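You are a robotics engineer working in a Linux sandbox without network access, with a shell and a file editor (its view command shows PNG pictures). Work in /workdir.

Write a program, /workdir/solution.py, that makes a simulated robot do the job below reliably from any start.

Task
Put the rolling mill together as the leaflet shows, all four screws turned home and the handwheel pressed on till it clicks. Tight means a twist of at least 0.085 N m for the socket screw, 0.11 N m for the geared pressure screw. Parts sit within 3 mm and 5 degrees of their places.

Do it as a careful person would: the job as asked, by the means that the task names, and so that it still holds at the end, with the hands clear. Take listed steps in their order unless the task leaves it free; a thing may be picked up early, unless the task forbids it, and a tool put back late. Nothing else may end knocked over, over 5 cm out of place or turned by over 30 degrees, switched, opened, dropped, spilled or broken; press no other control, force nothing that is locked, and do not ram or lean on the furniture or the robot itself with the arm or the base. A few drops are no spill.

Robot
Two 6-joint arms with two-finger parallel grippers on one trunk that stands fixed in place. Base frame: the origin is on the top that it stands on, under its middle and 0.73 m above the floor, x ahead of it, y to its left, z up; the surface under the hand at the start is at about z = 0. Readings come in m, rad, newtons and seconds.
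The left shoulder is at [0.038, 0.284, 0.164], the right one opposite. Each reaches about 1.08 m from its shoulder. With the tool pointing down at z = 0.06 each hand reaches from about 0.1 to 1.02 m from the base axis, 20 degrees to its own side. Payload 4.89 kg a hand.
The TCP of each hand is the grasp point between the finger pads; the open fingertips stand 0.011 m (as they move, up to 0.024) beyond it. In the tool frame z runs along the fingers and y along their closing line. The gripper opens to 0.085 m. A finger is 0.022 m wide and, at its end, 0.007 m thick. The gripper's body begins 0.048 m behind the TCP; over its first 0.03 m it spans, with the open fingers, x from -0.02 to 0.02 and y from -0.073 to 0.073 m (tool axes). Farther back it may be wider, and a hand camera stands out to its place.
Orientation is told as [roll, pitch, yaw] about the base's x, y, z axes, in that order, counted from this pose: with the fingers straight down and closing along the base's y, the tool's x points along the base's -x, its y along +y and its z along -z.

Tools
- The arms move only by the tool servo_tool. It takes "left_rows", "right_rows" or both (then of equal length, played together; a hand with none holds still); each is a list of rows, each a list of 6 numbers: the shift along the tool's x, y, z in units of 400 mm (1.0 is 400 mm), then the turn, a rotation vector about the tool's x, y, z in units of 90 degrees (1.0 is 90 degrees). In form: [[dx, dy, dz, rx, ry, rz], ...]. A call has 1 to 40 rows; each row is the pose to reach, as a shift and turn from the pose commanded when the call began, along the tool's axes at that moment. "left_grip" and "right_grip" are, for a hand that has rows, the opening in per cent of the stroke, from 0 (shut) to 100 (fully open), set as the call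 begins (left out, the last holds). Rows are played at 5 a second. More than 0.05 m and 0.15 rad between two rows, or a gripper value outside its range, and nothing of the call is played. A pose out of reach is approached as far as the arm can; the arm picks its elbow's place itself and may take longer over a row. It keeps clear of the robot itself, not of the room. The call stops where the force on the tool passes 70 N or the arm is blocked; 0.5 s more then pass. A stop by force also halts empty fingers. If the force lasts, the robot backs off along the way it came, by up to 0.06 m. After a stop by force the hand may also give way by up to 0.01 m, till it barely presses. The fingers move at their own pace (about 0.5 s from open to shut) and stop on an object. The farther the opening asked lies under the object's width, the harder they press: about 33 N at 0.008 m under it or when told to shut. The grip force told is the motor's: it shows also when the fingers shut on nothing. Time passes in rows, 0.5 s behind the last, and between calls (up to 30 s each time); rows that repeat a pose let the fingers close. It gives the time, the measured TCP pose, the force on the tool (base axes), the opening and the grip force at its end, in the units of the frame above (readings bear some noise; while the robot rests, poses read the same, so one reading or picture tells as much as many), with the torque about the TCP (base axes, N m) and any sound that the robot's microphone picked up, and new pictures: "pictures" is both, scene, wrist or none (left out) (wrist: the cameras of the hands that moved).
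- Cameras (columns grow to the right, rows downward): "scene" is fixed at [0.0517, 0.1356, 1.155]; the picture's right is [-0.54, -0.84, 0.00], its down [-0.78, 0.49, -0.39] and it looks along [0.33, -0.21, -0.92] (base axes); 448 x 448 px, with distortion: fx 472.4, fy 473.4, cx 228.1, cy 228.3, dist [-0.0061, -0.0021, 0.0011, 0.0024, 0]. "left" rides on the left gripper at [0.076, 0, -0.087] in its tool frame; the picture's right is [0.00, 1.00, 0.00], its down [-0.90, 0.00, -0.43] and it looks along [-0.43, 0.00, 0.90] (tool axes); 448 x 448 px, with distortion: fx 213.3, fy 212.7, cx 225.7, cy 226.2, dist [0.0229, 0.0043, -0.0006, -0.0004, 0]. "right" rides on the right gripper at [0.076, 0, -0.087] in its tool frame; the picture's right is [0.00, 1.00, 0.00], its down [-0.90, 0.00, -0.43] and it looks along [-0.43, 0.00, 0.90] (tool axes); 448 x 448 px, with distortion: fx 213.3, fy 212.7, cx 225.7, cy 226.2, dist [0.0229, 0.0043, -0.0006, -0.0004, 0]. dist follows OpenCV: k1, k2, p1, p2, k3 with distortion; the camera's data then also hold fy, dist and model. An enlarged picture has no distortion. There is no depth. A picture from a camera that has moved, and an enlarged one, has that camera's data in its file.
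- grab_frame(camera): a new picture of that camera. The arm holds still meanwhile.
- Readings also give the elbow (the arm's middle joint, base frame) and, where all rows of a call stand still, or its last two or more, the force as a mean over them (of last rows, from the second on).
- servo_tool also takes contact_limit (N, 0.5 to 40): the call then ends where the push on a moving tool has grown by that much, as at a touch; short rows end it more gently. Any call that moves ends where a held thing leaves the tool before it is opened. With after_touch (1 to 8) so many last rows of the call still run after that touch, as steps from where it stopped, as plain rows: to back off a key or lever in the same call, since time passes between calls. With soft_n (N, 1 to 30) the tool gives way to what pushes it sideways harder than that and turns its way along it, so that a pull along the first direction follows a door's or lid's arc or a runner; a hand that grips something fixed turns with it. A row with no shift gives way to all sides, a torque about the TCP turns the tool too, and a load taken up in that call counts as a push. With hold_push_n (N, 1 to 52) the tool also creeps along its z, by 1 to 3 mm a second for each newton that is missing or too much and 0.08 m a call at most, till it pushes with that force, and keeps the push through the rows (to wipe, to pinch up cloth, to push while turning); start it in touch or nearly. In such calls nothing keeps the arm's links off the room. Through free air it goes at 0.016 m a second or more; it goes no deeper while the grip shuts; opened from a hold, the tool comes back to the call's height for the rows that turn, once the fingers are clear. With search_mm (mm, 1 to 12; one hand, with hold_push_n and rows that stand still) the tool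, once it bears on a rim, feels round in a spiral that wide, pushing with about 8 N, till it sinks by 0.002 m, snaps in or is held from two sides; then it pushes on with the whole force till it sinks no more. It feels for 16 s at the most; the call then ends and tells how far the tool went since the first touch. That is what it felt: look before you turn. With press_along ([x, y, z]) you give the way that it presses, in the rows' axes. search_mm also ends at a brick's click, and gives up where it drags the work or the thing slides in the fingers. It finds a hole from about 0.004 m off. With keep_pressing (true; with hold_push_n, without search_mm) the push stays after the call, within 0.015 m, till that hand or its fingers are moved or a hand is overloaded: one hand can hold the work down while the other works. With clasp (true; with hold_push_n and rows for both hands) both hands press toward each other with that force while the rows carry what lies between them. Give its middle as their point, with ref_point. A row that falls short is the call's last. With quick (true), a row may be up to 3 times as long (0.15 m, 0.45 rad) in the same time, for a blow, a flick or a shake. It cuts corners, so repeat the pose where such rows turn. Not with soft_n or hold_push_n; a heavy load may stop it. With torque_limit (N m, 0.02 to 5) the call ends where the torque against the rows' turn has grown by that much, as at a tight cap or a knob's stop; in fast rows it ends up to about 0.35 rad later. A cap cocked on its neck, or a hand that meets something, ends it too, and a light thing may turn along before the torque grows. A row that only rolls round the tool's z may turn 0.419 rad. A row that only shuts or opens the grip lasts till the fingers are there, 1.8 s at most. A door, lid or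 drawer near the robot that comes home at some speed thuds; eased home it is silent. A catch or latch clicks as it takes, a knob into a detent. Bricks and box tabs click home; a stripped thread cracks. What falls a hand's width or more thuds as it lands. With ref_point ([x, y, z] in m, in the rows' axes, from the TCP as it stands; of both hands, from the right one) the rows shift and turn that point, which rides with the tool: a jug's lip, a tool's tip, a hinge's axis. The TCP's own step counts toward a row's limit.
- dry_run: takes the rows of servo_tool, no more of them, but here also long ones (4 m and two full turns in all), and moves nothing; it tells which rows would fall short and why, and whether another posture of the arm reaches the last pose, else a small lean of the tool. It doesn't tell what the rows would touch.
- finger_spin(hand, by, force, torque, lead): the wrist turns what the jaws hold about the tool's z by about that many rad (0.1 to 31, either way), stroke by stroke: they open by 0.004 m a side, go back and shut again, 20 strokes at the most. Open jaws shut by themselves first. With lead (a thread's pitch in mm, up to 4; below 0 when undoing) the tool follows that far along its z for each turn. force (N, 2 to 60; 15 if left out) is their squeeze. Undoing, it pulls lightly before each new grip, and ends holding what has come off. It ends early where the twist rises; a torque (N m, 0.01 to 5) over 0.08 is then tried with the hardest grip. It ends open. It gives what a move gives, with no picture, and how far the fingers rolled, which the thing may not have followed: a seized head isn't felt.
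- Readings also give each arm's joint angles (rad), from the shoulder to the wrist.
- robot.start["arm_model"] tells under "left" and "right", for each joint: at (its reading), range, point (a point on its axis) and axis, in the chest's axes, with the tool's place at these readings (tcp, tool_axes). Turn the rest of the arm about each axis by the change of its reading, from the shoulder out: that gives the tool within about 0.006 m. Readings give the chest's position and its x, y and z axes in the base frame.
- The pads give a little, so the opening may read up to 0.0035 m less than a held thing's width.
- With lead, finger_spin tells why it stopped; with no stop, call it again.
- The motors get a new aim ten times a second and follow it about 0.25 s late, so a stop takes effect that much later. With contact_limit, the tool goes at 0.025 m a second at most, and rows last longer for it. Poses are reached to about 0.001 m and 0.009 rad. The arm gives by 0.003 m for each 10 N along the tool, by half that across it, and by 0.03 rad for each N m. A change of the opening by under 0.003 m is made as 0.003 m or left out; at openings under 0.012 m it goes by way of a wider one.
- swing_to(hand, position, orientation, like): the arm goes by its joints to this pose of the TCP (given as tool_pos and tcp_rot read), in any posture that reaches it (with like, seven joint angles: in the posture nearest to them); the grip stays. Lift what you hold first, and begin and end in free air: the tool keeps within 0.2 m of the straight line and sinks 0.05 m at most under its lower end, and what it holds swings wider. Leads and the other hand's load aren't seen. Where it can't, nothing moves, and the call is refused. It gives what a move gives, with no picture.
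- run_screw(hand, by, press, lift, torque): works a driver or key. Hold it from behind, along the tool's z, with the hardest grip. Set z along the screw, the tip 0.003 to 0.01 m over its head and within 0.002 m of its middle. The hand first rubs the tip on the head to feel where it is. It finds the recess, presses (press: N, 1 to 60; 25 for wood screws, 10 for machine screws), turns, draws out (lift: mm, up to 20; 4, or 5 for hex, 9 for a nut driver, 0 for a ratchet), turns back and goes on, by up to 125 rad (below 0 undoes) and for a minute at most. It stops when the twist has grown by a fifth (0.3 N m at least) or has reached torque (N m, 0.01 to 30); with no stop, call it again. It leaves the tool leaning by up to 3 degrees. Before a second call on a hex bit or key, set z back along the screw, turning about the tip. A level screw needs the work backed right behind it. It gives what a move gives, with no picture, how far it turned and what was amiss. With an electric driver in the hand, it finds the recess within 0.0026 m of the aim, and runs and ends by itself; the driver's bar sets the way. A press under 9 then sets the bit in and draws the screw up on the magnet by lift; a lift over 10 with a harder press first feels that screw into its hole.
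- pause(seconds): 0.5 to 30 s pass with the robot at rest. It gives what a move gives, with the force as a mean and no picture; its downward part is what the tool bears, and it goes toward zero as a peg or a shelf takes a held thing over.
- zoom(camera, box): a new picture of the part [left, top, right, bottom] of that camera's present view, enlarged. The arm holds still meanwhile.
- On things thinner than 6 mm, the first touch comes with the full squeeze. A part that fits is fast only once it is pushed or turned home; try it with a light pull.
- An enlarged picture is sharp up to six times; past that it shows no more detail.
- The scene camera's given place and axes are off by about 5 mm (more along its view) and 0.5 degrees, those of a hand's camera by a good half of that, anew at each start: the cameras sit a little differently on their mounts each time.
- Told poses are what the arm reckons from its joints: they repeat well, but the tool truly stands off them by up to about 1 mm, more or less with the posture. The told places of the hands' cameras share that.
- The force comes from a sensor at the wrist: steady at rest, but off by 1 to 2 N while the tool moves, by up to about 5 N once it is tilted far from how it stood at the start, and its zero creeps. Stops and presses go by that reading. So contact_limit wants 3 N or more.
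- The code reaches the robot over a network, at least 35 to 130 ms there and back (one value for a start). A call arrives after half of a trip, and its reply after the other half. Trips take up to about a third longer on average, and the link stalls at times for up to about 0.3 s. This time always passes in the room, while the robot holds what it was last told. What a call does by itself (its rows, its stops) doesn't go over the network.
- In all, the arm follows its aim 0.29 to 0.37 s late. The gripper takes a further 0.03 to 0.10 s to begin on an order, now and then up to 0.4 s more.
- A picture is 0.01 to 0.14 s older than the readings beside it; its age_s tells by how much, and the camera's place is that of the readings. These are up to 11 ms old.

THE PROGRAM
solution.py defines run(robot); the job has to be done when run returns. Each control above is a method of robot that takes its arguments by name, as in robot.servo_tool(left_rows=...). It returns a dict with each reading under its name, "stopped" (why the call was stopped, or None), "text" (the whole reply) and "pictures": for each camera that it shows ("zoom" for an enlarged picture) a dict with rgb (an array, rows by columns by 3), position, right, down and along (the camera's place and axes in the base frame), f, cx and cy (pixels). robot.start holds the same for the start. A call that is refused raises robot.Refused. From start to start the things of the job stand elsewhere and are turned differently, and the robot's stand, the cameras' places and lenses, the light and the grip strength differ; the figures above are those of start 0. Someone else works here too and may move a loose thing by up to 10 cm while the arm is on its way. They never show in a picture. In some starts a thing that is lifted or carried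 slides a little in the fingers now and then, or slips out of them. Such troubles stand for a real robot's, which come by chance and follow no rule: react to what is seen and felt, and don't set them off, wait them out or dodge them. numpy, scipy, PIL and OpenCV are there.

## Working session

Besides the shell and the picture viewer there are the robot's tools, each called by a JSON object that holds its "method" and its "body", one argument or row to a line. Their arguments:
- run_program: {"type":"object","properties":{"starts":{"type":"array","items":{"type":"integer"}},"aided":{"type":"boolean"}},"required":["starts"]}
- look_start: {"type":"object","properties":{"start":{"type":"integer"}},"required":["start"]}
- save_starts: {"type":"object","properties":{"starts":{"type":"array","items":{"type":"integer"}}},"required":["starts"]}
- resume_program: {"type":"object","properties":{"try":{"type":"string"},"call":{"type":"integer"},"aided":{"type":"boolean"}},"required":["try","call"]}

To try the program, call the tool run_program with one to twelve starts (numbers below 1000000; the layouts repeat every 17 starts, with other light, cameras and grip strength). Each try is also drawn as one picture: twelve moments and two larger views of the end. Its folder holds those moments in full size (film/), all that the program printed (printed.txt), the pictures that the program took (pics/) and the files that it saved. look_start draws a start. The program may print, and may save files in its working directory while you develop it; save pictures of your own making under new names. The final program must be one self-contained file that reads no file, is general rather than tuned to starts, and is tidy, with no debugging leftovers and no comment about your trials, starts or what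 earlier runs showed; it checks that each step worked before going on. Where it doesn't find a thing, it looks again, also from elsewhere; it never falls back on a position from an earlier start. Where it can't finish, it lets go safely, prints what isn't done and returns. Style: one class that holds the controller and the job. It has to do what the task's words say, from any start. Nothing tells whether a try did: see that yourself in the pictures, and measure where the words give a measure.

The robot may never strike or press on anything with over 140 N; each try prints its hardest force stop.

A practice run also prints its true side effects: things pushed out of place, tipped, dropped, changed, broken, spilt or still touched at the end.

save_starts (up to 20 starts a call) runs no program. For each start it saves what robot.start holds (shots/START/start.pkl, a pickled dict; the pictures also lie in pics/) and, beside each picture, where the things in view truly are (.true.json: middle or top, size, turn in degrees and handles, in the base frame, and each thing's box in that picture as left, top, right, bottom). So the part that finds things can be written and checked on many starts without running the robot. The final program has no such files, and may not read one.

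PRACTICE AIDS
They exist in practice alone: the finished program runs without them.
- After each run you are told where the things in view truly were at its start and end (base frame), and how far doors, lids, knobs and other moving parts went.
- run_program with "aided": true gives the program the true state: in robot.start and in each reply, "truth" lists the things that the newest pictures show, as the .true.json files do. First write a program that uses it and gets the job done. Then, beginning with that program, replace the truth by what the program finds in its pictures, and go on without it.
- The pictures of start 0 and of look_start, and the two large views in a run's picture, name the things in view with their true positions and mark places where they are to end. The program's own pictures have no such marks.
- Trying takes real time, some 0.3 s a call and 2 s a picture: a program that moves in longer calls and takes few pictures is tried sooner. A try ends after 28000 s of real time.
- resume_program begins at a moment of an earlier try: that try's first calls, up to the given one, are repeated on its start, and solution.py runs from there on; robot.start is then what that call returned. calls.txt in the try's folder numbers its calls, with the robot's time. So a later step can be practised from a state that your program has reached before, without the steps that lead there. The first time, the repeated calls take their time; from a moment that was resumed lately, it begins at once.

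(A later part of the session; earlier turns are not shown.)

```bash
cd /workdir && cat src/30_parts*
```

```text
# ---------------------------------------------------------------- the mill and what stands around it (mm)

X, Y, Z = np.eye(3)
SIDE_ON = turn("x", PI / 2)
ALONG_Y = turn("x", -PI / 2)


def at(x, y, z):
    return shift(x * MM, y * MM, z * MM)


def spins(axis, count):
    return [turn(axis, 2 * PI * k / count) for k in range(count)]


def grips(centre, across, toward, width, depths, leans, mounts=False, cost=0.0):
    """Grasps that close along across, the fingertips a depth past centre, leaned (degrees) about the closing line."""
    found = []
    for lean, (rank, depth), sign in itertools.product(leans, enumerate(depths), (1, -1)):
        z = apply(twist([0, 0, 0, *across * np.radians(lean)]), toward)
        pose = at(*centre + z * (depth - fingertip(width)))
        pose[:3, :3] = np.column_stack([cross(sign * across, z), sign * across, z])
        found.append(Record(pose=pose, width=width, mounts=mounts, cost=cost + 0.4 * rank + mounts * abs(lean) / 30))
    return found


def kind(name, solids, spacing=2.0, grasps=(), symmetries=(np.eye(4),), rests=(np.eye(4),), usual=1, axis=None, thread=None,
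         **more):
    bulk = body(solids, 6)
    low, high = bulk.points.min(0), bulk.points.max(0)
    rests = [shift(z=-apply(rest, np.vstack([edges_of(solids)[:, :3]]))[:, 2].min()) @ rest for rest in rests]
    grasps = sorted(grasps, key=lambda grasp: grasp.cost)
    largest = sorted(solids, key=lambda s: -np.ptp(s.a, axis=0).prod() * (s.z1 - s.z0))
    tones = list(dict.fromkeys(s.tone for s in largest if s.tone not in ("mixed", "air")))
    return Record(name=name, solids=solids, shape=model(solids, spacing), bulk=bulk, centre=(low + high) / 2,
                  radius=norm(bulk.points - (low + high) / 2, axis=1).max(), grasps=grasps, symmetries=symmetries,
                  rests=rests, usual=usual, axis=axis, thread=thread, tones=tones, **more)


ALL_ROUND = range(-180, 180, 15)
ON_SIX_SIDES = [np.eye(4), turn("y", PI / 2), turn("x", PI / 2), turn("y", PI)]


def slider(name, height, top, bottom, tone, hold, **more):
    """One of the flanged blocks that slide between the posts; its grooves run along y."""
    arc = circle(7.4, n=12)[:7]

    def outline(half):
        return [(-half, 0), *(arc[::-1] if bottom else []), (half, 0),
                (half, height), *(arc * [1, -1] + [0, height] if top else []), (-half, height)]

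    solids = [prism(outline(13), -9.6, 9.6, tone, SIDE_ON), prism(outline(17), 9.6, 15.5, tone, SIDE_ON),
              prism(outline(17), -15.5, -9.6, tone, SIDE_ON)]
    middle = Z * height / 2
    grasps = grips(Z * height, Y, -Z, 31, [hold], [0], True) + grips(middle, Y, -Z, 31, [4, 0, -4], ALL_ROUND)
    grasps += grips(middle + 10 * Y, X, -Z, 34, [4, 0, -4], ALL_ROUND, cost=1.0)
    flips = [np.eye(4)] + [at(0, 0, height) @ turn("x", PI)] * (top and bottom)
    return kind(name, solids, 1.5, grasps, [s @ f for s in spins("z", 2) for f in flips],
                ON_SIX_SIDES[:3 if top and bottom else 4], **more)


def roller(name, stub, **more):
    solids = [rod(18, -30, 30, "steel", ALONG_Y), rod(7, -66, 65, "steel", ALONG_Y),
              rod(19.5, 65, 77, "black", ALONG_Y)] + [rod(6, -87, -66, "steel", ALONG_Y)] * stub
    grasps = grips(0 * Z, X, -Z, 36, [10, 7], [0], True) + grips(0 * Z, X, -Z, 36, [7], [-45, -30, -15, 15, 30, 45])
    return kind(name, solids, 2.5, grasps, spins("y", 24), axis="y", **more)


def guard():
    solids = [prism([(27, -13), (27, 13), (-27, 13), (-27, -13), (-24.3, -13), (-24.3, 10.3), (24.3, 10.3),
                     (24.3, -13)], 0, 115.3, "red"), box(-27, 27, -13, 13, 115.3, 118, "red")]
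    grasps = grips(118 * Z, X, -Z, 54, [22], [0], True) + grips(104 * Z, X, -Z, 54, [6, 2], range(-105, 106, 15))
    rests = [np.eye(4), turn("x", PI / 2), turn("x", -PI / 2), turn("y", PI / 2)]
    return kind("guard", solids, 3.0, grasps, rests=rests, entry=113, free=126, drop=0)


def bridge():
    solids = [box(-16, 16, -38, 38, 0, 12, "blue"), rod(8, 12, 24, "steel"), rod(4, 24, 40, "steel")]
    for y in (-47, 47):
        holes = [circle(3.4, -25, y, 16), circle(4.2, 0, y, 16), circle(3.4, 25, y, 16)]
        solids.append(box(-36, 36, y - 9, y + 9, 0, 12, "blue", holes=holes))
    grasps = grips(6 * Z, X, -Z, 32, [4, 2], [0], True) + grips(6 * Z, X, -Z, 32, [-1, -3], [-45, -30, -15, 15, 30, 45])
    return kind("bridge", solids, 2.0, grasps, spins("z", 2), entry=9, free=9, drop=0)


def socket_screw():
    solids = [rod(3, 0, 20, "dark"), rod(5, 20, 26, "dark")]
    grasps = []
    for lean in (30, 45, 60, 75):
        slant = np.radians(lean)
        edge = np.array([np.cos(slant), 0, -np.sin(slant)])
        corner = 3.4 / (np.cos(slant) - 0.1 * np.sin(slant))
        grasps += grips(19.5 * Z + (11 - min(corner, 20)) * edge, Y, -Z, 10, [0], [lean], True)
    for along in (23, 16, 30):
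        grasps += grips(along * Z, Y, -X, 10, [3, 1.5], [-6, 10, -22], cost=abs(along - 23) / 14)
    for aside, (swivel, slant) in itertools.product(range(-10, 11, 2), [(0, -0.4), (0, 0.25)]
                                                    + [(s, -0.1) for s in np.radians(range(-30, 31, 10))]):
        x, y, z = (turn("y", slant) @ turn("x", swivel))[:3, :3].T
        if abs(aside + 13 * y[2]) < 11.5 and abs(aside - 13 * y[2]) < 12:
            grasps += grips(13 * Z + aside * y, z, -x, 27, [2.5], [0], cost=1 + abs(aside) / 10 + abs(swivel))
    return kind("socket screw", solids, 0.8, grasps, spins("z", 24), [turn("y", np.radians(-84.3))], 1, "z",
                entry=20, free=20, drop=8, thread=Record(pitch=1.0, width=10, tips=21.4, start=5.2, twist=0.14))


def geared_screw():
    solids = [rod(4, 0, 30, "steel"), prism(cog(20, 21.6, 24.6, 4, 2), 30, 40, "brass"), rod(8, 40, 42, "brass")]
    grasps = grips(35 * Z, Y, -Z, 45, [5], [0, -15, 15, -30, 30, -45, 45, -60, 60], True)
    return kind("geared screw", solids, 1.5, grasps, spins("z", 24), [np.eye(4), turn("y", np.radians(57))], 2, "z",
                entry=17, free=17, drop=0, thread=Record(pitch=1.25, width=45, tips=32, start=8.0, twist=0.3))


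def tee():
    solids = [prism(cog(20, 21.6, 24.6, 4, 2), 0, 10, "steel"), rod(8.5, 10, 42, "steel"),
              rod(3.5, -35, 35, "steel", at(0, 0, 35) @ ALONG_Y)]
    grasps = grips(30 * Z, X, -Z, 17, [10], [0, -15, 15, -30, 30], True) + grips(30 * Z, X, -Z, 17, [6], [-45, 45, -60, 60])
    for angle in np.radians([-50, -25, 25, 50]):
        across = np.array([np.cos(angle), np.sin(angle), 0])
        grasps += grips(5 * Z, across, -Z, 45, [3], [0], cost=1.0) + grips(5 * Z, across, -Z, 45, [-2], [-30, -15, 15, 30], cost=1.5)
    return kind("tee", solids, 1.5, grasps, spins("z", 2), entry=16, free=16, drop=0)


def wheel():
    solids = [prism(circle(47, n=48), -6, 6, "black", ALONG_Y, [circle(37, n=48)]),
              rod(12, -6, 14, "black", ALONG_Y, holes=[circle(6, n=16)])]
    grasps = grips(42 * Z, Y, -Z, 12, [10], [0, -30, 30, -45, 45, -60, 60, -75, 75], True)
    return kind("wheel", solids, 2.5, grasps, spins("y", 24), axis="y", entry=21, free=21, drop=4)


def frame():
    solids = [box(-55, 55, -70, 100, 0, 10, "blue"), box(-30, 30, -38.3, 38.3, 10, 33, "blue"),
              box(-33.3, 33.3, 85, 90, 10, 14, "blue")]
    for s in (-1, 1):
        solids += [box(-35.7, 35.7, s * 38.3, s * 55.7, 10, 47.5, "blue"), box(s * 28.3, s * 33.3, 55.7, 85, 10, 14, "blue"),
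                   box(s * 13.7, s * 35.7, s * 38.3, s * 55.7, 47.5, 127, "blue"), rod(3, 127, 135, "steel", x=s * 25, y=s * 47),
                   box(-s * 13.7, -s * 35.7, s * 38.3, s * 55.7, 47.5, 127, "blue", holes=[circle(3, -s * 25, s * 47, 16)])]
    return kind("frame", solids, 2.5)


def bridged_frame():
    lifted = [Record(**vars(s) | dict(pose=at(0, 0, 127) @ s.pose, back=s.back @ at(0, 0, -127))) for s in bridge().solids]
    return kind("bridged frame", frame().solids + lifted, 2.0)


def roller_rest():
    solids = [box(-66, 66, -99, 91, 0, 6, "wood")]
    for y in (-47, 47):
        solids += [box(-55, 55, y - 5, y + 5, 6, 24, "wood")]
        solids += [box(x - 4, x + 4, y - 5, y + 5, 24, 32, "wood") for x in (-48, -24, 24, 48)]
    return kind("rest", solids, 4.0)


def board():
    solids = [box(-232, 54, -186, 77, 0, 6, "wood"), box(-105, -83, -75.5, 49.5, 6, 27, "wood"),
              box(-218, -192, -168.5, -82.5, 6, 18, "wood"), box(-208, -168, 37, 43, 6, 13, "wood"),
              box(-208, -168, -23, -17, 6, 13, "wood"), box(-17, 13, -156, -126, 6, 47, "wood"),
              box(-30, 30, -13, -7, 6, 24, "wood"), box(-30, 30, 7, 13, 6, 24, "wood"),
              box(-10, 6, -169, -113, 108, 124, "yellow"), rod(3, 47, 108, "mixed", x=-2, y=-141)]
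    return kind("board", solids, 5.0)


def leaflet():
    sheet = kind("leaflet", [box(0, 4, -211, 211, 0, 303, "mixed", turn("y", 0.51))], 10.0)
    sheet.bulk = body([box(0, 130, -211, 211, 0, 303, "mixed", turn("y", 0.51))], 10)
    return sheet


def clutter(length, breadth):
    """Room to keep clear of around a thing that has no part in the job."""
    return kind("clutter", [box(-length / 2, length / 2, -breadth / 2, breadth / 2, 0, 32, "mixed"),
                            box(-length / 4, length / 4, -breadth / 4, breadth / 4, 32, 105, "air")], 20.0)


KINDS = {k.name: k for k in (
    slider("bearing", 18, True, False, "bronze", 10, entry=79.5, free=89, drop=20),
    slider("saddle", 37, True, True, "white", 12, entry=61.5, free=71, drop=0),
    slider("block", 18, False, True, "black", 8, entry=24.5, free=34, drop=14),
    roller("long roller", True, entry=18, free=91, drop=0), roller("short roller", False, entry=18, free=54, drop=0),
    guard(), bridge(), socket_screw(), geared_screw(), tee(), wheel(),
    frame(), bridged_frame(), roller_rest(), board(), leaflet())}

LEAFLET_ORDER = [
    ("bearing", at(0, 47, 47.5)), ("bearing", at(0, -47, 47.5)), ("long roller", at(0, 0, 65.5)),
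    ("saddle", at(0, 47, 65.5)), ("saddle", at(0, -47, 65.5)), ("short roller", at(0, 0, 102.5)),
    ("block", at(0, 47, 102.5)), ("block", at(0, -47, 102.5)), ("guard", at(0, 71, 10)), ("bridge", at(0, 0, 127)),
    ("socket screw", at(-25, 47, 119)), ("socket screw", at(25, -47, 119)),
    ("geared screw", at(0, 47, 122)), ("geared screw", at(0, -47, 122)),
    ("tee", at(0, 0, 151)), ("wheel", at(0, -80, 65.5))]

NEEDED = collections.Counter(name for name, _ in LEAFLET_ORDER)

TRUNK = body([rod(55, 0, 100, "black"), box(-45, 45, -100, 100, 100, 170, "black"), rod(35, 170, 900, "black")]
             + [rod(radius, 0, top, "black", x=60, y=y) for y in (-420, 420) for radius, top in ((77, 20), (64, 245))], 20)


def middle(thing):
    return apply(thing.pose, thing.kind.centre)


def levelled(part_kind, pose):
    """A round part's pose, turned about its axis so that one of the other axes lies level."""
    up = pose[2, :3]
    if part_kind.axis is None or abs(up["xyz".index(part_kind.axis)]) > 0.999:
        return pose
    return pose @ (turn("z", np.arctan2(up[1], up[0])) if part_kind.axis == "z" else turn("y", np.arctan2(up[0], up[2])))


def phases(part_kind):
    """Turns that are worth trying when a gear's teeth are to be laid on a picture."""
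    return [turn("z", k * PI / 30) for k in range(3)] if part_kind.name in ("geared screw", "tee") else [np.eye(4)]


def settled(part_kind, pose, table):
    """The pose laid exactly flat on the table or the board, if it nearly is so; else None."""
    for rest, symmetry in itertools.product(part_kind.rests, part_kind.symmetries):
        now = levelled(part_kind, pose) @ symmetry
        lean = cross(now[:3, :3] @ rest[2, :3], Z)
        if norm(lean) < 0.045 and now[2, :3] @ rest[2, :3] > 0:
            pivot = shift(*apply(pose, part_kind.centre))
            flat = pivot @ twist([0, 0, 0, *lean]) @ inv(pivot)
            height = (flat @ now)[2, 3] - rest[2, 3] - table
            for support in (0.0, 6 * MM):
                if abs(height - support) < 3 * MM:
                    return shift(z=support - height) @ flat @ pose
    return None
```

```bash
cd /workdir && cat src/35_finding* src/50_control*
```

```text
# ---------------------------------------------------------------- finding things in a picture

def lens(pic):
    """The matrix that takes directions in the base frame to the picture's pixels."""
    return np.array([[pic.f, 0, pic.centre[0]], [0, pic.f, pic.centre[1]], [0, 0, 1]]) @ pic.pose[:3, :3].T


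def on_plane(pic, xy, height):
    """Where the rays through these pixels meet a level plane."""
    xy, eye = np.asarray(xy, float), pic.pose[:3, 3]
    rays = np.concatenate([xy, np.ones_like(xy[..., :1])], -1) @ inv(lens(pic)).T
    return eye + rays * (height - eye[2]) / np.minimum(rays[..., 2:], -0.2)


def from_above(tiles):
    """One picture that looks straight down, put together from enlarged ones taken from the same place."""
    eye = tiles[0].pose[:3, 3]
    corners = np.vstack([on_plane(t, [(0, 0), (448, 0), (0, 448), (448, 448)], 0.0) for t in tiles]) - eye
    pixel = eye[2] / 650
    low, high = (v.clip(-eye[2], eye[2]) / pixel for v in (corners.min(0), corners.max(0)))
    size = (int(high[0] - low[0]), int(high[1] - low[1]))
    raw = dict(position=eye, right=X, down=-Y, along=-Z, f=650.0, cx=-low[0], cy=high[1], rgb=np.zeros((*size[::-1], 3), np.uint8))
    blank, free = picture(raw), np.zeros(size[::-1], np.uint8)
    for tile in tiles:
        warp = lens(blank) @ inv(lens(tile))
        clear = 1 - silhouette(tile.own, tile)
        inside = cv2.warpPerspective(cv2.copyMakeBorder(clear[1:-1, 1:-1], 1, 1, 1, 1, cv2.BORDER_CONSTANT), warp, size,
                                     flags=cv2.INTER_NEAREST)
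        rgb, both = cv2.warpPerspective(tile.rgb, warp, size).astype(np.float32), (inside & free) > 0
        if both.sum() > 200:
            rgb *= np.median((raw["rgb"][both] + 1.0) / (rgb[both] + 1.0))
        raw["rgb"][inside > 0] = rgb[inside > 0].clip(0, 255)
        free |= inside
    pic = picture(raw)
    pic.camera = tiles[0].told
    pic.hand, pic.own, pic.free = tiles[0].hand, [], cv2.erode(free, np.ones((5, 5), np.uint8)) > 0
    return pic


def paint(mask, solid, pose, pic, corner=(0, 0), scale=1.0, value=1):
    """Fills the part of the mask that the solid covers."""
    def pixels(outline, z):
        points = apply(pose @ solid.pose, np.c_[outline, np.full(len(outline), z)])
        return np.round((project(pic, points) - corner) * scale * 8).clip(-1e6, 1e6).astype(np.int32)

    ends = [[pixels(loop, z) for loop in solid.loops] for z in (solid.z0, solid.z1)]
    if len(solid.loops) > 1 and np.ptp(solid.loops[1]) > 0.02:
        for loops in ends:
            cv2.fillPoly(mask, loops, value, shift=3)
        for a, b in zip(*ends):
            for side in np.stack([a, np.roll(a, 1, 0), np.roll(b, 1, 0), b], 1):
                cv2.fillConvexPoly(mask, side, value, shift=3)
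    else:
        cv2.fillConvexPoly(mask, cv2.convexHull(np.vstack([ends[0][0], ends[1][0]])), value, shift=3)


def silhouette(placed, pic):
    """The pixels that these pairs of solids and their pose cover."""
    mask = np.zeros(pic.rgb.shape[:2], np.uint8)
    for solids, pose in placed:
        for solid in solids:
            paint(mask, solid, pose, pic)
    return mask


# Ranges of greenness, warmth and brightness, each counted from the table's.
TONES = {"table": (-0.055, 0.06, -0.2, 0.28, -1.2, 0.9), "wood": (-0.19, -0.03, 0.49, 0.95, -1.0, 0.8),
         "white": (-0.2, -0.065, -0.15, 0.32, -0.1, 2.0), "steel": (-0.2, -0.065, -0.17, 0.4, -0.8, 2.0),
         "black": (-0.26, -0.05, -0.2, 0.4, -3.0, -0.12), "blue": (-0.19, 0.0, -1.0, -0.19, -1.3, 0.9),
         "brass": (0.02, 0.3, 0.25, 1.6, -1.0, 2.0), "bronze": (-0.03, 0.17, 0.6, 2.0, -1.3, 1.2),
         "red": (-1.0, -0.24, 0.4, 2.0, -2.2, 0.6), "yellow": (0.05, 0.5, 0.6, 2.0, -0.6, 1.5),
         "glaring brass": (-0.07, 0.3, 0.08, 1.6, 0.6, 2.0)}
CELL, PLAN_CORNER, PLAN_SIZE = 0.003, np.array([-0.06, -1.2]), (320, 720)
MISTAKEN_FOR = {"wood": {"wood"}, "blue": {"blue"}, "red": {"red"}, "dark": set(TONES) - {"wood"} | {"dark"},
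                **dict.fromkeys(("white", "steel", "black"), {"white", "steel", "black", "dark"}),
                **dict.fromkeys(("brass", "bronze", "yellow"), {"brass", "bronze", "yellow"})}


def shades(pic):
    red, green, blue = np.moveaxis(np.log(cv2.GaussianBlur(pic.rgb.astype(np.float32), (0, 0), 1.0) + 10), 2, 0)
    return np.dstack([green - (red + blue) / 2, red - blue, green])


def table_shade(pics):
    values = np.vstack([shades(pic)[pic.free][::7] for pic in pics])
    return np.median(values[(abs(values[:, 0] - 0.13) < 0.07) & (abs(values[:, 1]) < 0.35)], axis=0)


def sort_tones(pic, table):
    """Notes how much each pixel looks like each material."""
    values, pic.looks = shades(pic) - table, {}
    for tone, ranges in TONES.items():
        low, high = np.float32(ranges[::2]), np.float32(ranges[1::2])
        inside = np.minimum(values - low, high - values) / np.float32([0.03, 0.1, 0.25])
        pic.looks[tone] = (np.minimum(np.minimum(inside[..., 0], inside[..., 1]), inside[..., 2]) + 0.5).clip(0, 1)
    pic.looks["table"][pic.rgb[..., 1] > 235] = 0
    pic.looks["brass"] = np.maximum(pic.looks["brass"], pic.looks["glaring brass"])
    darker = cv2.morphologyEx(values[..., 2], cv2.MORPH_BLACKHAT, cv2.getStructuringElement(cv2.MORPH_ELLIPSE, (21, 21)))
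    pic.looks["dark"] = ((darker - 0.15) / 0.35).clip(0, 1) * (1 - np.maximum(pic.looks["table"], pic.looks["wood"]) * 0.7)


def cell_to_pixel(pic, height=0.0):
    """The matrix that takes the cells of the table's plan, at this height, to the picture's pixels."""
    return lens(pic) @ np.column_stack([CELL * X, CELL * Y, np.r_[PLAN_CORNER, height] - pic.pose[:3, 3]])


def on_plan(pics, layer):
    """A plan of the table with the most that any picture's layer shows in each cell."""
    return np.max([cv2.warpPerspective(np.float32(layer(pic) * pic.free), cell_to_pixel(pic), PLAN_SIZE,
                                       flags=cv2.INTER_LINEAR | cv2.WARP_INVERSE_MAP) for pic in pics], axis=0)


def table_outline(bare):
    """Corners of the table top, from the plan of where it lies bare."""
    solid = cv2.morphologyEx(np.uint8(bare > 0.5), cv2.MORPH_OPEN, np.ones((3, 3), np.uint8))
    _, labels, stats, _ = cv2.connectedComponentsWithStats(solid)
    large = 1 + np.flatnonzero(stats[1:, cv2.CC_STAT_AREA] > 0.1 * stats[1:, cv2.CC_STAT_AREA].max())
    cells = np.argwhere(np.isin(labels, large))[:, ::-1]
    return PLAN_CORNER + CELL * cv2.boxPoints(cv2.minAreaRect(np.float32(cells)))


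def leaflet_places(paper):
    """Poses of the leaflets, from a plan that is 1 where paper may lie and -1 where it doesn't."""
    half, rim = round(0.207 / CELL), 6
    stencil = np.full((2 * (half + rim), 3 * rim), -1.0, np.float32)
    stencil[rim:-rim, rim:] = 0.5
    score = cv2.matchTemplate(np.float32(paper), stencil / np.abs(stencil).sum(), cv2.TM_CCORR)
    places = []
    while score.max() > 0.6:
        row, column = np.unravel_index(score.argmax(), score.shape)
        score[max(row - 2 * half, 0):row + 2 * half] = 0
        places.append(shift(*PLAN_CORNER + CELL * (np.array([column, row + half]) + rim - 0.5)))
    return places


def clutter_places(unexplained):
    """Poses and sizes (mm) of the large patches on a plan of what covers the table."""
    patches = cv2.morphologyEx(np.uint8(unexplained > 0.5), cv2.MORPH_CLOSE, np.ones((3, 3), np.uint8))
    patches = cv2.morphologyEx(patches, cv2.MORPH_OPEN, cv2.getStructuringElement(cv2.MORPH_ELLIPSE, (23, 23)))
    boxes = [cv2.minAreaRect(c) for c in cv2.findContours(patches, cv2.RETR_EXTERNAL, cv2.CHAIN_APPROX_SIMPLE)[0]]
    return [(shift(*PLAN_CORNER + CELL * np.array(centre)) @ turn("z", np.radians(angle)), np.add(size, 2) * CELL / MM)
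            for centre, size, angle in boxes]


def emptiness(pics, point):
    """How much the pictures show only table or wood at this point."""
    seen = [sample(np.float32(np.dstack([np.maximum(pic.looks["table"], pic.looks["wood"]) * pic.free, pic.free])),
                   project(pic, [point]))[0] for pic in pics]
    return np.sum(seen, 0)[0] / (np.sum(seen, 0)[1] + 0.01)


def weigh_evidence(part_kind, pic, known):
    """Notes for each of the kind's materials 1 where it shows, -1 where it doesn't, 0 where that can't be told."""
    layers = []
    for tone in part_kind.tones:
        taken = silhouette([([s for s in t.kind.solids if s.tone in MISTAKEN_FOR[tone] | {"mixed"}], t.pose)
                            for t in known], pic)
        taken = cv2.dilate(taken, np.ones((5, 5), np.uint8)) > 0
        layers.append(np.where(taken, -0.5, 2 * pic.looks[tone] * pic.region - 1) * pic.free)
    pic.scale = min(1.0, (18 + 100 * part_kind.radius) * pic.pose[2, 3] / (part_kind.radius * pic.f))
    pic.layers = cv2.resize(np.float32(np.dstack(layers)), None, fx=pic.scale, fy=pic.scale, interpolation=cv2.INTER_AREA)


def stencil_match(part_kind, pose, pic, slack):
    """Slides the kind's outline over the evidence by up to slack pixels; the best match and the pose there."""
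    centre, scale = apply(pose, part_kind.centre), pic.scale
    middle_xy = project(pic, centre)
    xy = project(pic, apply(pose, part_kind.bulk.points[::3])) * scale
    corner = np.floor(xy.min(0)).astype(int) - 6
    size = np.ceil(xy.max(0)).astype(int) + 7 - corner
    if size.max() > 400:
        return -1.0, pose
    labels = np.zeros(size[::-1], np.uint8)
    for solid in sorted(part_kind.solids, key=lambda s: apply(pose @ s.pose, [0, 0, (s.z0 + s.z1) / 2])[2]):
        if solid.tone in part_kind.tones:
            paint(labels, solid, pose, pic, corner / scale, scale, 1 + part_kind.tones.index(solid.tone))
    layers = []
    for k in range(1, 1 + len(part_kind.tones)):
        inside = labels == k
        ring = (cv2.dilate(np.uint8(inside), np.ones((7, 7), np.uint8)) > 0) & (labels == 0)
        layers.append((inside / max(inside.sum(), 1) - ring / max(ring.sum(), 1)) * np.sqrt(inside.sum()))
    stencil = np.float32(np.dstack(layers) / np.abs(layers).sum())
    window = cv2.warpAffine(pic.layers, np.float32([[1, 0, slack - corner[0]], [0, 1, slack - corner[1]]]),
                            tuple(int(v) for v in size + 2 * slack), flags=cv2.INTER_NEAREST)
    _, best, _, where = cv2.minMaxLoc(cv2.matchTemplate(window, stencil, cv2.TM_CCORR))
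    return best, shift(*on_plane(pic, middle_xy + (np.array(where) - slack) / scale, centre[2]) - centre) @ pose


def sightings(part_kind, pic, support, rests):
    """Poses at which the picture may show a thing of this kind, each with how well its outline matches."""
    main, found = np.atleast_3d(pic.layers)[..., 0].clip(0), []
    reach = part_kind.radius * pic.f / pic.pose[2, 3] * pic.scale
    mass = cv2.GaussianBlur(main, (0, 0), 0.3 * reach) - 0.8 * cv2.GaussianBlur(main, (0, 0), 0.9 * reach)
    for _ in range(10):
        _, most, _, peak = cv2.minMaxLoc(mass)
        if most < 0.09:
            break
        cv2.circle(mass, peak, int(0.9 * reach), 0, -1)
        options = []
        for rest in rests:
            centre = apply(rest, part_kind.centre)
            height = support(on_plane(pic, np.array(peak) / pic.scale, centre[2]))
            place = on_plane(pic, np.array(peak) / pic.scale, centre[2] + height)
            for yaw in np.arange(0, 2 * PI / rest_symmetry(part_kind, rest) - 0.01, PI / 12):
                pose = shift(*place) @ turn("z", yaw) @ shift(*-centre) @ rest
                options.append(stencil_match(part_kind, pose, pic, int(0.6 * reach)))
        for score, pose in sorted(options, key=lambda o: -o[0])[:6]:
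            if score > 0.2:
                pivot = shift(*apply(pose, part_kind.centre))
                found.append(max((stencil_match(part_kind, pivot @ turn("z", a) @ inv(pivot) @ pose, pic, 4)
                                  for a in (-0.09, 0, 0.09)), key=lambda o: o[0]))
    return found


def difference(part_kind, a, b):
    """How far two poses of a thing differ, its symmetries aside."""
    centred = shift(*part_kind.centre)
    return min(apart(a @ centred, b @ symmetry @ centred) for symmetry in part_kind.symmetries)


def rest_symmetry(part_kind, rest):
    """How many times the resting thing looks the same in one turn about the vertical."""
    return sum((rest @ s @ inv(rest))[2, 2] > 0.999 for s in part_kind.symmetries)
# ---------------------------------------------------------------- the controller and the job

PARKING = {hand: [upright(0.38, 0.6 * side, 0.45), upright(0.22, 0.82 * side, 0.45)] for hand, side in zip(HANDS, (1, -1))}
OVERVIEWS = ([(0.5, -0.62), (0.28, -0.85), (0.33, -0.38), (0.25, -0.08), (0.5, -0.15), (0.5, 0.2), (0.3, 0.22)],
             [(0.42, 0.35), (0.25, 0.05), (0.55, 0.05), (0.4, -0.25), (0.55, -0.38), (0.3, -0.62), (0.48, -0.85)])
STAND_OFF = 0.1


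class RollingMill:
    """Finds the parts of the rolling mill and puts it together. A step that goes wrong raises RuntimeError."""

    def __init__(self, robot):
        self.robot = robot
        self.readings = dict(robot.start)
        self.cameras = {}
        for hand in HANDS:
            pic = picture(robot.start["pictures"][hand])
            self.cameras[hand] = Record(mount=inv(self.tool(hand)) @ pic.told, f=pic.f, centre=pic.centre,
                                        error=np.eye(4), frame=None)
        self.aims = {hand: self.tool(hand) for hand in HANDS}
        self.things = []
        self.frame = self.bare = self.outline = None
        self.table, self.wall = 0.0, np.inf
        self.held = None
        self.barred = {hand: [] for hand in HANDS}

    # ------------------------------------------------------------ moving

    def call(self, control, **arguments):
        reply = getattr(self.robot, control)(**arguments)
        self.readings.update(reply)
        return reply

    def tool(self, hand):
        pose = shift(*self.readings[hand + "_tool_pos"])
        pose[:3, :3] = Rotation.from_euler("xyz", self.readings[hand + "_tcp_rot"]).as_matrix()
        return pose @ DOWN

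    def width(self, hand):
        return self.readings[hand + "_width"] / MM

    def rows(self, hand, poses):
        back, rows = inv(self.aims[hand]), [np.zeros(6)]
        for pose in poses:
            row = untwist(back @ pose)
            other_way = row[3:] * (1 - 2 * PI / max(norm(row[3:]), 1e-9))
            row[3:] = min(row[3:], other_way, key=lambda r: norm(r - rows[-1][3:]) + 9 * (norm(row[3:]) < 1e-6) * norm(r))
            rows.append(row)
        return {hand + "_rows": (np.array(rows[1:]) / ROW_UNITS).tolist()}

    def play(self, hand, poses, **options):
        """Goes through the poses; tells whether it got through without a stop."""
        for first in range(0, len(poses), 18):
            batch = poses[first:first + 18]
            stopped = self.call("servo_tool", **self.rows(hand, batch), **options)["stopped"]
            aim, tool = batch[-1], self.tool(hand)
            if stopped:
                aim = min(spaced([self.aims[hand]] + batch, 0.0005, 0.005), key=lambda p: apart(p, tool))
            # The arm reaches its aim only to within its resolution, which is not worth correcting for.
            error = untwist(inv(aim) @ tool)
            self.aims[hand] = aim @ twist(error - 0.75 * error.clip(-RESOLUTION, RESOLUTION))
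            self.check_hold(hand)
            if stopped or ("hold_push_n" not in options and (norm(error[:3]) > 0.005 or norm(error[3:]) > 0.02)):
                return False
        return True

    def check_hold(self, hand):
        if self.held and self.held.hand == hand:
            self.held.part.pose = self.tool(hand) @ self.held.grip
            if self.width(hand) < self.held.width - 5:
                part, self.held = self.held.part, None
                part.state = "lost"
                raise RuntimeError(f"the {part.kind.name} slipped out")

    def fingers(self, hand, width):
        self.call("servo_tool", **{hand + "_rows": [[0.0] * 6], hand + "_grip": float(np.clip(width / 0.85, 0, 100))})

    def glide(self, hand, goal, limit=None, stride=0.02):
        """A straight move, which ends at a push of limit newtons; tells whether it got there."""
        options = {"contact_limit": limit} if limit else {}
        return self.play(hand, spaced([self.aims[hand], goal], stride, 0.12), **options)

    def scenery(self, *left_out):
        left_out += (self.held.part,) if self.held else ()
        return gather([(TRUNK, np.eye(4))] + [(t.kind.bulk, t.pose) for t in self.things
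                                              if t.state != "lost" and not any(t is o for o in left_out)])

    def clearance(self, world, hand, tool, width, load=(), enough=0.03):
        """How far the arm, the gripper and its load keep from the things around; below zero if out of reach."""
        q = joints(hand, tool, 0.04)
        if q is None:
            return -1.0
        spine = posture(hand, q)[1]
        arm = min(distances(world, spine).min(), spine[:, 2].min(), self.wall - spine[:, 0].max()) - ARM_RADIUS
        hand_alone = apply(tool, gripper(round(width)).points)
        if hand_alone[:, 2].min() < self.table - MM:
            return -1.0
        moving = gather([(gripper(round(width)), tool)] + [(bulk, tool @ grip) for bulk, grip in load])
        return min(arm, self.wall - moving.points[:, 0].max(), gap(moving, world, enough))

    def shortfall(self, hand, path):
        """Why the arm itself could not follow the path, or None."""
        poses = spaced([self.aims[hand]] + path, 0.1, 0.35)
        return self.robot.dry_run(**self.rows(hand, poses[:40])).get(f"{hand} hand would fall short")

    def route(self, hand, goal, then=()):
        """Legs of a way to the goal over everything on the table, or None."""
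        start, world, width = self.aims[hand], self.scenery(), self.width(hand)
        load = [(self.held.part.kind.bulk, self.held.grip)] if self.held and self.held.hand == hand else []
        outline = gather([(gripper(round(width)), np.eye(4))] + load).points

        def room(pose):
            return self.clearance(world, hand, pose, width, load)

        def raised(pose, height):
            return shift(z=max(0.0, height - apply(pose, outline)[:, 2].min())) @ pose

        def clear(leg, most):
            need = max(min(most, room(leg[0]), room(leg[-1])) - 2 * MM, min(room(start), 0.0) - MM)
            return all(room(pose) > need for pose in spaced(leg, 0.02, 0.2))

        hub = upright(0.45, 0.3 * MIRROR[hand][1, 1], 0.42)
        heights = ([0.0] * int(apart(start, goal) < 0.15) + [0.14, 0.21]) * bool(self.things) + [0.29]
        for between, height in itertools.product(([], [hub]), heights if room(goal) > 0 else []):
            stops = [raised(start, height), *between, raised(goal, height)]
            across = [sweep(hand, a, b) for a, b in zip(stops, stops[1:])]
            if not all(across) or (0 < height < 0.29 and min(map(room, stops)) < 0.012):
                continue
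            up, down = [start, stops[0]], [stops[-1], goal]
            if clear(up, 0.006) and clear(down, 0.006) and all(clear(leg, 0.02) for leg in across):
                legs = [leg for leg in [up, *across, down] if apart(leg[0], leg[-1]) > 1e-5] or [[start, goal]]
                trouble = self.shortfall(hand, [pose for leg in legs for pose in leg] + list(then))
                if not trouble:
                    return legs
                if "no clear posture" in trouble:
                    break
        return None

    def travel(self, hand, goal, then=()):
        """Takes the hand to the goal through free air, if there is a way, and the poses in then can follow."""
        if not any(goal is place for place in PARKING[hand]):
            self.park(HANDS[hand == "left"], [goal, *then][-1][:3, 3])
        legs = self.route(hand, goal, then)
        if legs is None:
            return False
        if not self.play(hand, [p for leg in legs for p in spaced(leg, 0.044, 0.13) + [leg[-1]]][:-1]):
            raise RuntimeError(f"the {hand} arm was stopped on its way")
        return apart(self.tool(hand), goal) < 0.015

    def park(self, hand, point):
        """Takes the idle hand aside, so that its shoulder too is out of the way of the other's work at this point."""
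        def merit(place):
            shoulder = apply(upper_arm(hand, place)[1][1], -0.16 * MIRROR[hand][1, 1] * Y)
            return min(norm((shoulder - point)[:2]), 0.27) - 0.01 * apart(self.tool(hand), place)

        place = max(PARKING[hand], key=merit)
        if apart(self.tool(hand), place) > 0.03:
            self.travel(hand, place)
```

```bash
cd /workdir && cat src/60_look* src/65_survey*
```

```text
    # ------------------------------------------------------------ looking

    def enlarge(self, hand, column, row, half):
        camera = self.cameras[hand]
        half = int(np.clip(half, 37, 224))
        column, row = (int(np.clip(v, half, 448 - half)) for v in (column, row))
        reply = self.robot.zoom(camera=hand, box=[column - half, row - half, column + half, row + half])
        pic = picture(reply["pictures"]["zoom"])
        pic.hand, pic.pose = hand, pic.told @ camera.error
        pic.own = [(jaws(self.width(hand), 2.0), self.tool(hand))]
        return pic

    def snap(self, hand, centre, radius):
        """An enlarged picture of what lies within radius of a point."""
        camera = self.cameras[hand]
        x, y, z = apply(inv(self.tool(hand) @ camera.mount), centre)
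        return self.enlarge(hand, *camera.centre + camera.f * np.array([x, y]) / z, camera.f * radius / z)

    def portrait(self, hand, thing, spare=0.012):
        return self.snap(hand, middle(thing), thing.kind.radius + spare)

    def cover(self, thing, pics):
        """Notes in each picture what may stand in front of the thing."""
        for pic in pics:
            eye, ray = pic.pose[:3, 3], middle(thing) - pic.pose[:3, 3]
            pic.covers = list(pic.own)
            for other in self.things:
                nearest = eye + ray * np.clip((middle(other) - eye) @ ray / (ray @ ray), 0, 1)
                if other is not thing and other.state != "lost" \
                        and norm(middle(other) - nearest) < other.kind.radius + thing.kind.radius:
                    pic.covers.append((other.kind.solids, other.pose))

    def match(self, thing, pics, sigma, reaches=(12, 6, 3), axes=np.eye(3), starts=(np.eye(4),)):
        """The thing's pose that fits the pictures best, and how well it does."""
        self.cover(thing, pics)
        poses = [fit(thing.kind.shape, thing.pose @ start, pics, sigma, reaches, axes) for start in starts]
        scores = [agreement(thing.kind.shape, pose, pics) for pose in poses]
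        return poses[int(np.argmax(scores))], max(scores)

    def set_frame(self, pose):
        self.frame.pose, self.table = pose, pose[2, 3]
        for thing in self.things:
            if thing.state == "mounted":
                thing.pose = pose @ thing.seat

    def calibrate(self, hand):
        """Finds how the hand's camera sits on its mount from views all round the frame."""
        camera, shape, pics = self.cameras[hand], self.frame.kind.shape, []
        views = [viewpoint(middle(self.frame), 0.28, yaw, tilt)
                 for yaw, tilt in ((-1.6, 0.6), (0.0, 0.1), (0.0, 0.6), (1.6, 0.6), (2.6, 0.2), (-2.6, 0.5))]
        for view in sorted((v for v in views if joints(hand, v) is not None), key=lambda v: joints(hand, v)[5]):
            if self.travel(hand, view):
                pics.append(self.portrait(hand, self.frame, 0.0))
        start, x, before = self.frame.pose, np.zeros(12), self.table
        sigma = np.array([0.005, 0.005, 0.002, 0.003, 0.003, 0.03] + [0.003] * 3 + [0.006] * 3)
        for reach in (20, 12, 6, 3, 3) * bool(pics):
            self.cover(self.frame, pics)
            marks = list(filter(None, (edge_marks(shape, self.frame.pose, pic, reach) for pic in pics)))
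            x = solve(marks, lambda v: [project(m.pic, apply(start @ twist(v[:6]), shape.points[m.seen]),
                                                m.pic.told @ twist(v[6:])) for m in marks],
                      sigma, np.geomspace(reach / 1.7, max(reach / 4, 0.9), 6), x)
            self.set_frame(start @ twist(x[:6]))
            for pic in pics:
                pic.pose = pic.told @ twist(x[6:])
        camera.error, camera.frame = twist(x[6:]), self.frame.pose
        for thing in self.things:
            if thing.source and thing.source.hand == hand and thing is not self.frame:
                pic, point = thing.source, middle(thing)
                truly = Record(f=pic.f, centre=pic.centre, pose=pic.camera @ camera.error @ inv(pic.camera) @ pic.pose)
                seen_at = on_plane(truly, project(pic, point), point[2] + self.table - before)
                thing.pose, thing.source = shift(*seen_at - point) @ thing.pose, None
        return pics

    def aim(self, hand):
        """Measures how the held part sits in the fingers and where the frame stands, both from here."""
        part, tool = self.held.part, self.tool(hand)
        pic = self.portrait(hand, part, 0.006)
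        part.pose, score = self.match(part, [pic], [0.003, 0.001, 0.002, 0.005, 0.06, 0.005], (24, 12, 6, 3),
                                      tool[:3, :3])
        self.held.grip = inv(tool) @ part.pose
        self.set_frame(self.cameras[hand].frame)
        pic = self.snap(hand, apply(self.frame.pose, [0, 0, 0.1]), 0.085)
        self.set_frame(self.match(self.frame, [pic], [0.002, 0.002, 0.001, 0, 0, 0.003], (8, 4, 3))[0])
        return score

    # ------------------------------------------------------------ finding things

    def overview(self, x, y):
        """A picture of the table from high above this point, or None if the hand can't get there."""
        hand = HANDS[int(y < 0)]
        if not self.travel(hand, upright(x, y, 0.45)):
            return None
        if self.width(hand) < 80:
            self.fingers(hand, 85)
        tiles = [self.enlarge(hand, column, row, 70) for row in (70, 194) for column in (90, 224, 358)]
        for tile, arm in itertools.product(tiles, HANDS):
            tile.own += upper_arm(arm, self.tool(arm))
        return from_above(tiles)

    def add(self, part_kind, pose, state, source=None):
        self.things.append(Record(kind=part_kind, pose=pose, state=state, source=source))
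        return self.things[-1]

    def named(self, name, *states):
        return [t for t in self.things if t.kind.name == name and (not states or t.state in states)]

    def support(self, point):
        """The height of what a loose part lies on at this point."""
        for thing in self.named("board") + self.named("rest"):
            if within(thing.kind.solids[0], apply(inv(thing.pose), [point])[:, :2]):
                return self.table + 6 * MM
        return self.table

    def prepare(self, pics):
        """Sorts the overviews' pixels by material and notes which can show something that stands on the table."""
        shade = table_shade(pics)
        for pic in pics:
            sort_tones(pic, shade)
        if not self.things:
            self.bare = on_plan(pics, lambda pic: pic.looks["table"])
            self.outline = table_outline(self.bare)
            self.wall = np.sort(self.outline[:, 0])[2] - 0.01
        for pic in pics:
            above_table = silhouette([([prism(self.outline / MM, 0, 60, "air")], np.eye(4))], pic)
            pic.region = cv2.dilate(above_table, np.ones((25, 25), np.uint8))

    def find(self, part_kind, pics, count, rests, support, hints=()):
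        """Where the pictures show things of this kind that aren't known yet, the surest first."""
        for pic in pics:
            weigh_evidence(part_kind, pic, [t for t in self.things if t.state != "lost"])
        hints = [(1.0, pose, min(pics, key=lambda p: norm(p.pose[:3, 3] - pose[:3, 3]))) for pose in hints]
        hints += [(score, pose, pic) for pic in pics for score, pose in sightings(part_kind, pic, support, rests)]
        tried, rated, found = [], [], []
        for _, pose, source in sorted(hints, key=lambda hint: -hint[0]):
            if len(tried) < 8 * count and all(difference(part_kind, pose, other) > 0.025 for other in tried):
                tried.append(pose)
                rated.append(self.rate(Record(kind=part_kind, pose=pose, source=source), pics))
        for thing in sorted(rated, key=lambda t: -t.score):
            if all(norm(middle(thing) - middle(other)) > 0.7 * part_kind.radius for other in found):
                found.append(thing)
        return found

    def rate(self, thing, pics):
        """Fits a sighted thing to its picture and scores how well the nearest pictures bear it out."""
        def shows(pic):
            column, row = project(pic, middle(thing)).astype(int)
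            return 0 <= row < len(pic.free) and 0 <= column < len(pic.free[0]) and pic.free[row, column] \
                and not any(hidden(solids, apply(inv(pose), [middle(thing)]), apply(inv(pose), pic.pose[:3, 3]))[0]
                            for solids, pose in pic.covers)

        self.cover(thing, pics)
        views = sorted((p for p in pics if p is thing.source or shows(p)), key=lambda p: norm(p.pose[:3, 3] - middle(thing)))
        shape, scores = thing.kind.shape, []
        thing.pose = fit(shape, thing.pose, [thing.source], [0.003, 0.003, 0, 0, 0, 0.1], (5, 3))
        for pic in views[:3]:
            outline, there = stencil_match(thing.kind, thing.pose, pic, 2 + int(8 * pic.scale))
            there = fit(shape, there, [pic], [0.002, 0.002, 0, 0, 0, 0.02], (4, 3))
            scores += [outline, agreement(shape, there, [pic])]
        thing.score = np.sum(scores) / (len(scores) + 0.5)
        return thing

    def enter(self, name, pics, count, least, state="loose", support=None, hints=()):
        """Adds those things of a kind to the known ones that the pictures show surely enough."""
        part_kind = KINDS[name]
        found = self.find(part_kind, pics, count, part_kind.rests[:part_kind.usual], support or self.support, hints)
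        return [self.add(part_kind, t.pose, state, t.source) for t in found[:count] if t.score > least]

    def take_stock(self, pics, least):
        """Finds the table, the things on it and the parts of the mill in the overviews."""
        self.things = []
        self.prepare(pics)
        no_paper = np.maximum(self.bare, on_plan(pics, lambda pic: pic.looks["wood"]))
        for pose in leaflet_places(on_plan(pics, lambda pic: 1) * (1 - 2 * no_paper)):
            sheet = self.add(KINDS["leaflet"], pose, "fixed")
            sheet.pose = self.match(sheet, pics, [0.005, 0.005, 0, 0, 0, 0.03], (8, 4))[0]
        for name in ("frame", "board", "rest"):
            self.enter(name, pics, 1, least - 0.08, "fixed")
        rollers = self.enter("short roller", pics, 2, least, support=lambda point: self.table + 13 * MM)
        if len(rollers) == 2:
            min(rollers, key=lambda t: emptiness(pics, apply(t.pose, -77 * MM * Y))).kind = KINDS["long roller"]
        for name in ("bridge", "guard"):
            self.enter(name, pics, 1, least)
        self.note_clutter(pics)
        in_holder = [board.pose @ at(0, 0, 53) @ s for board in self.named("board") for s in spins("z", 2)]
        self.enter("wheel", pics, 1, least - 0.12, hints=in_holder)
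        for name in ("geared screw", "bearing", "saddle", "tee", "block", "socket screw"):
            self.enter(name, pics, NEEDED[name], least)

    def note_clutter(self, pics):
        known = [(t.kind.solids, t.pose) for t in self.things]
        in_view = on_plan(pics, lambda pic: 1 - silhouette(known, pic))
        on_table = cv2.fillConvexPoly(np.zeros_like(in_view), np.int32((self.outline - PLAN_CORNER) / CELL), 1.0)
        for pose, size in clutter_places(in_view * on_table * (1 - self.bare)):
            if distances(self.scenery(), pose[None, :3, 3]).min() > 0.05:
                self.add(clutter(*size), pose, "fixed")

    def survey(self):
        """Looks the table over, and once more from other places if something is missing."""
        pics = []
        for places, least in zip(OVERVIEWS, (0.41, 0.3)):
            pics += filter(None, (self.overview(x, y) for x, y in places))
            self.take_stock(pics, least)
            if self.named("frame") and self.named("board") and all(len(self.named(n)) == c for n, c in NEEDED.items()):
                break
        if not self.named("frame"):
            raise RuntimeError("the mill's frame is not to be seen")
        self.frame = self.named("frame")[0]

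    def search(self, part):
        """Looks for a part that is no longer where it was: near there first, then all over the table."""
        x, y = np.clip(middle(part)[0] + 0.04, 0.27, 0.5), middle(part)[1]
        pics, part.state = [], "lost"
        for places, least in zip(([(x, y - 0.1), (x, y + 0.1)], *OVERVIEWS), (0.45, 0.4, 0.3)):
            pics += filter(None, (self.overview(*place) for place in places))
            if pics:
                self.prepare(pics)
                found = self.find(part.kind, pics, 2, part.kind.rests, self.support, [part.pose])
                if found and found[0].score > least - 0.12 * (part.kind.name == "wheel"):
                    part.pose, part.source, part.state = found[0].pose, found[0].source, "loose"
                    return
        raise RuntimeError(f"the {part.kind.name} is not to be found")
```

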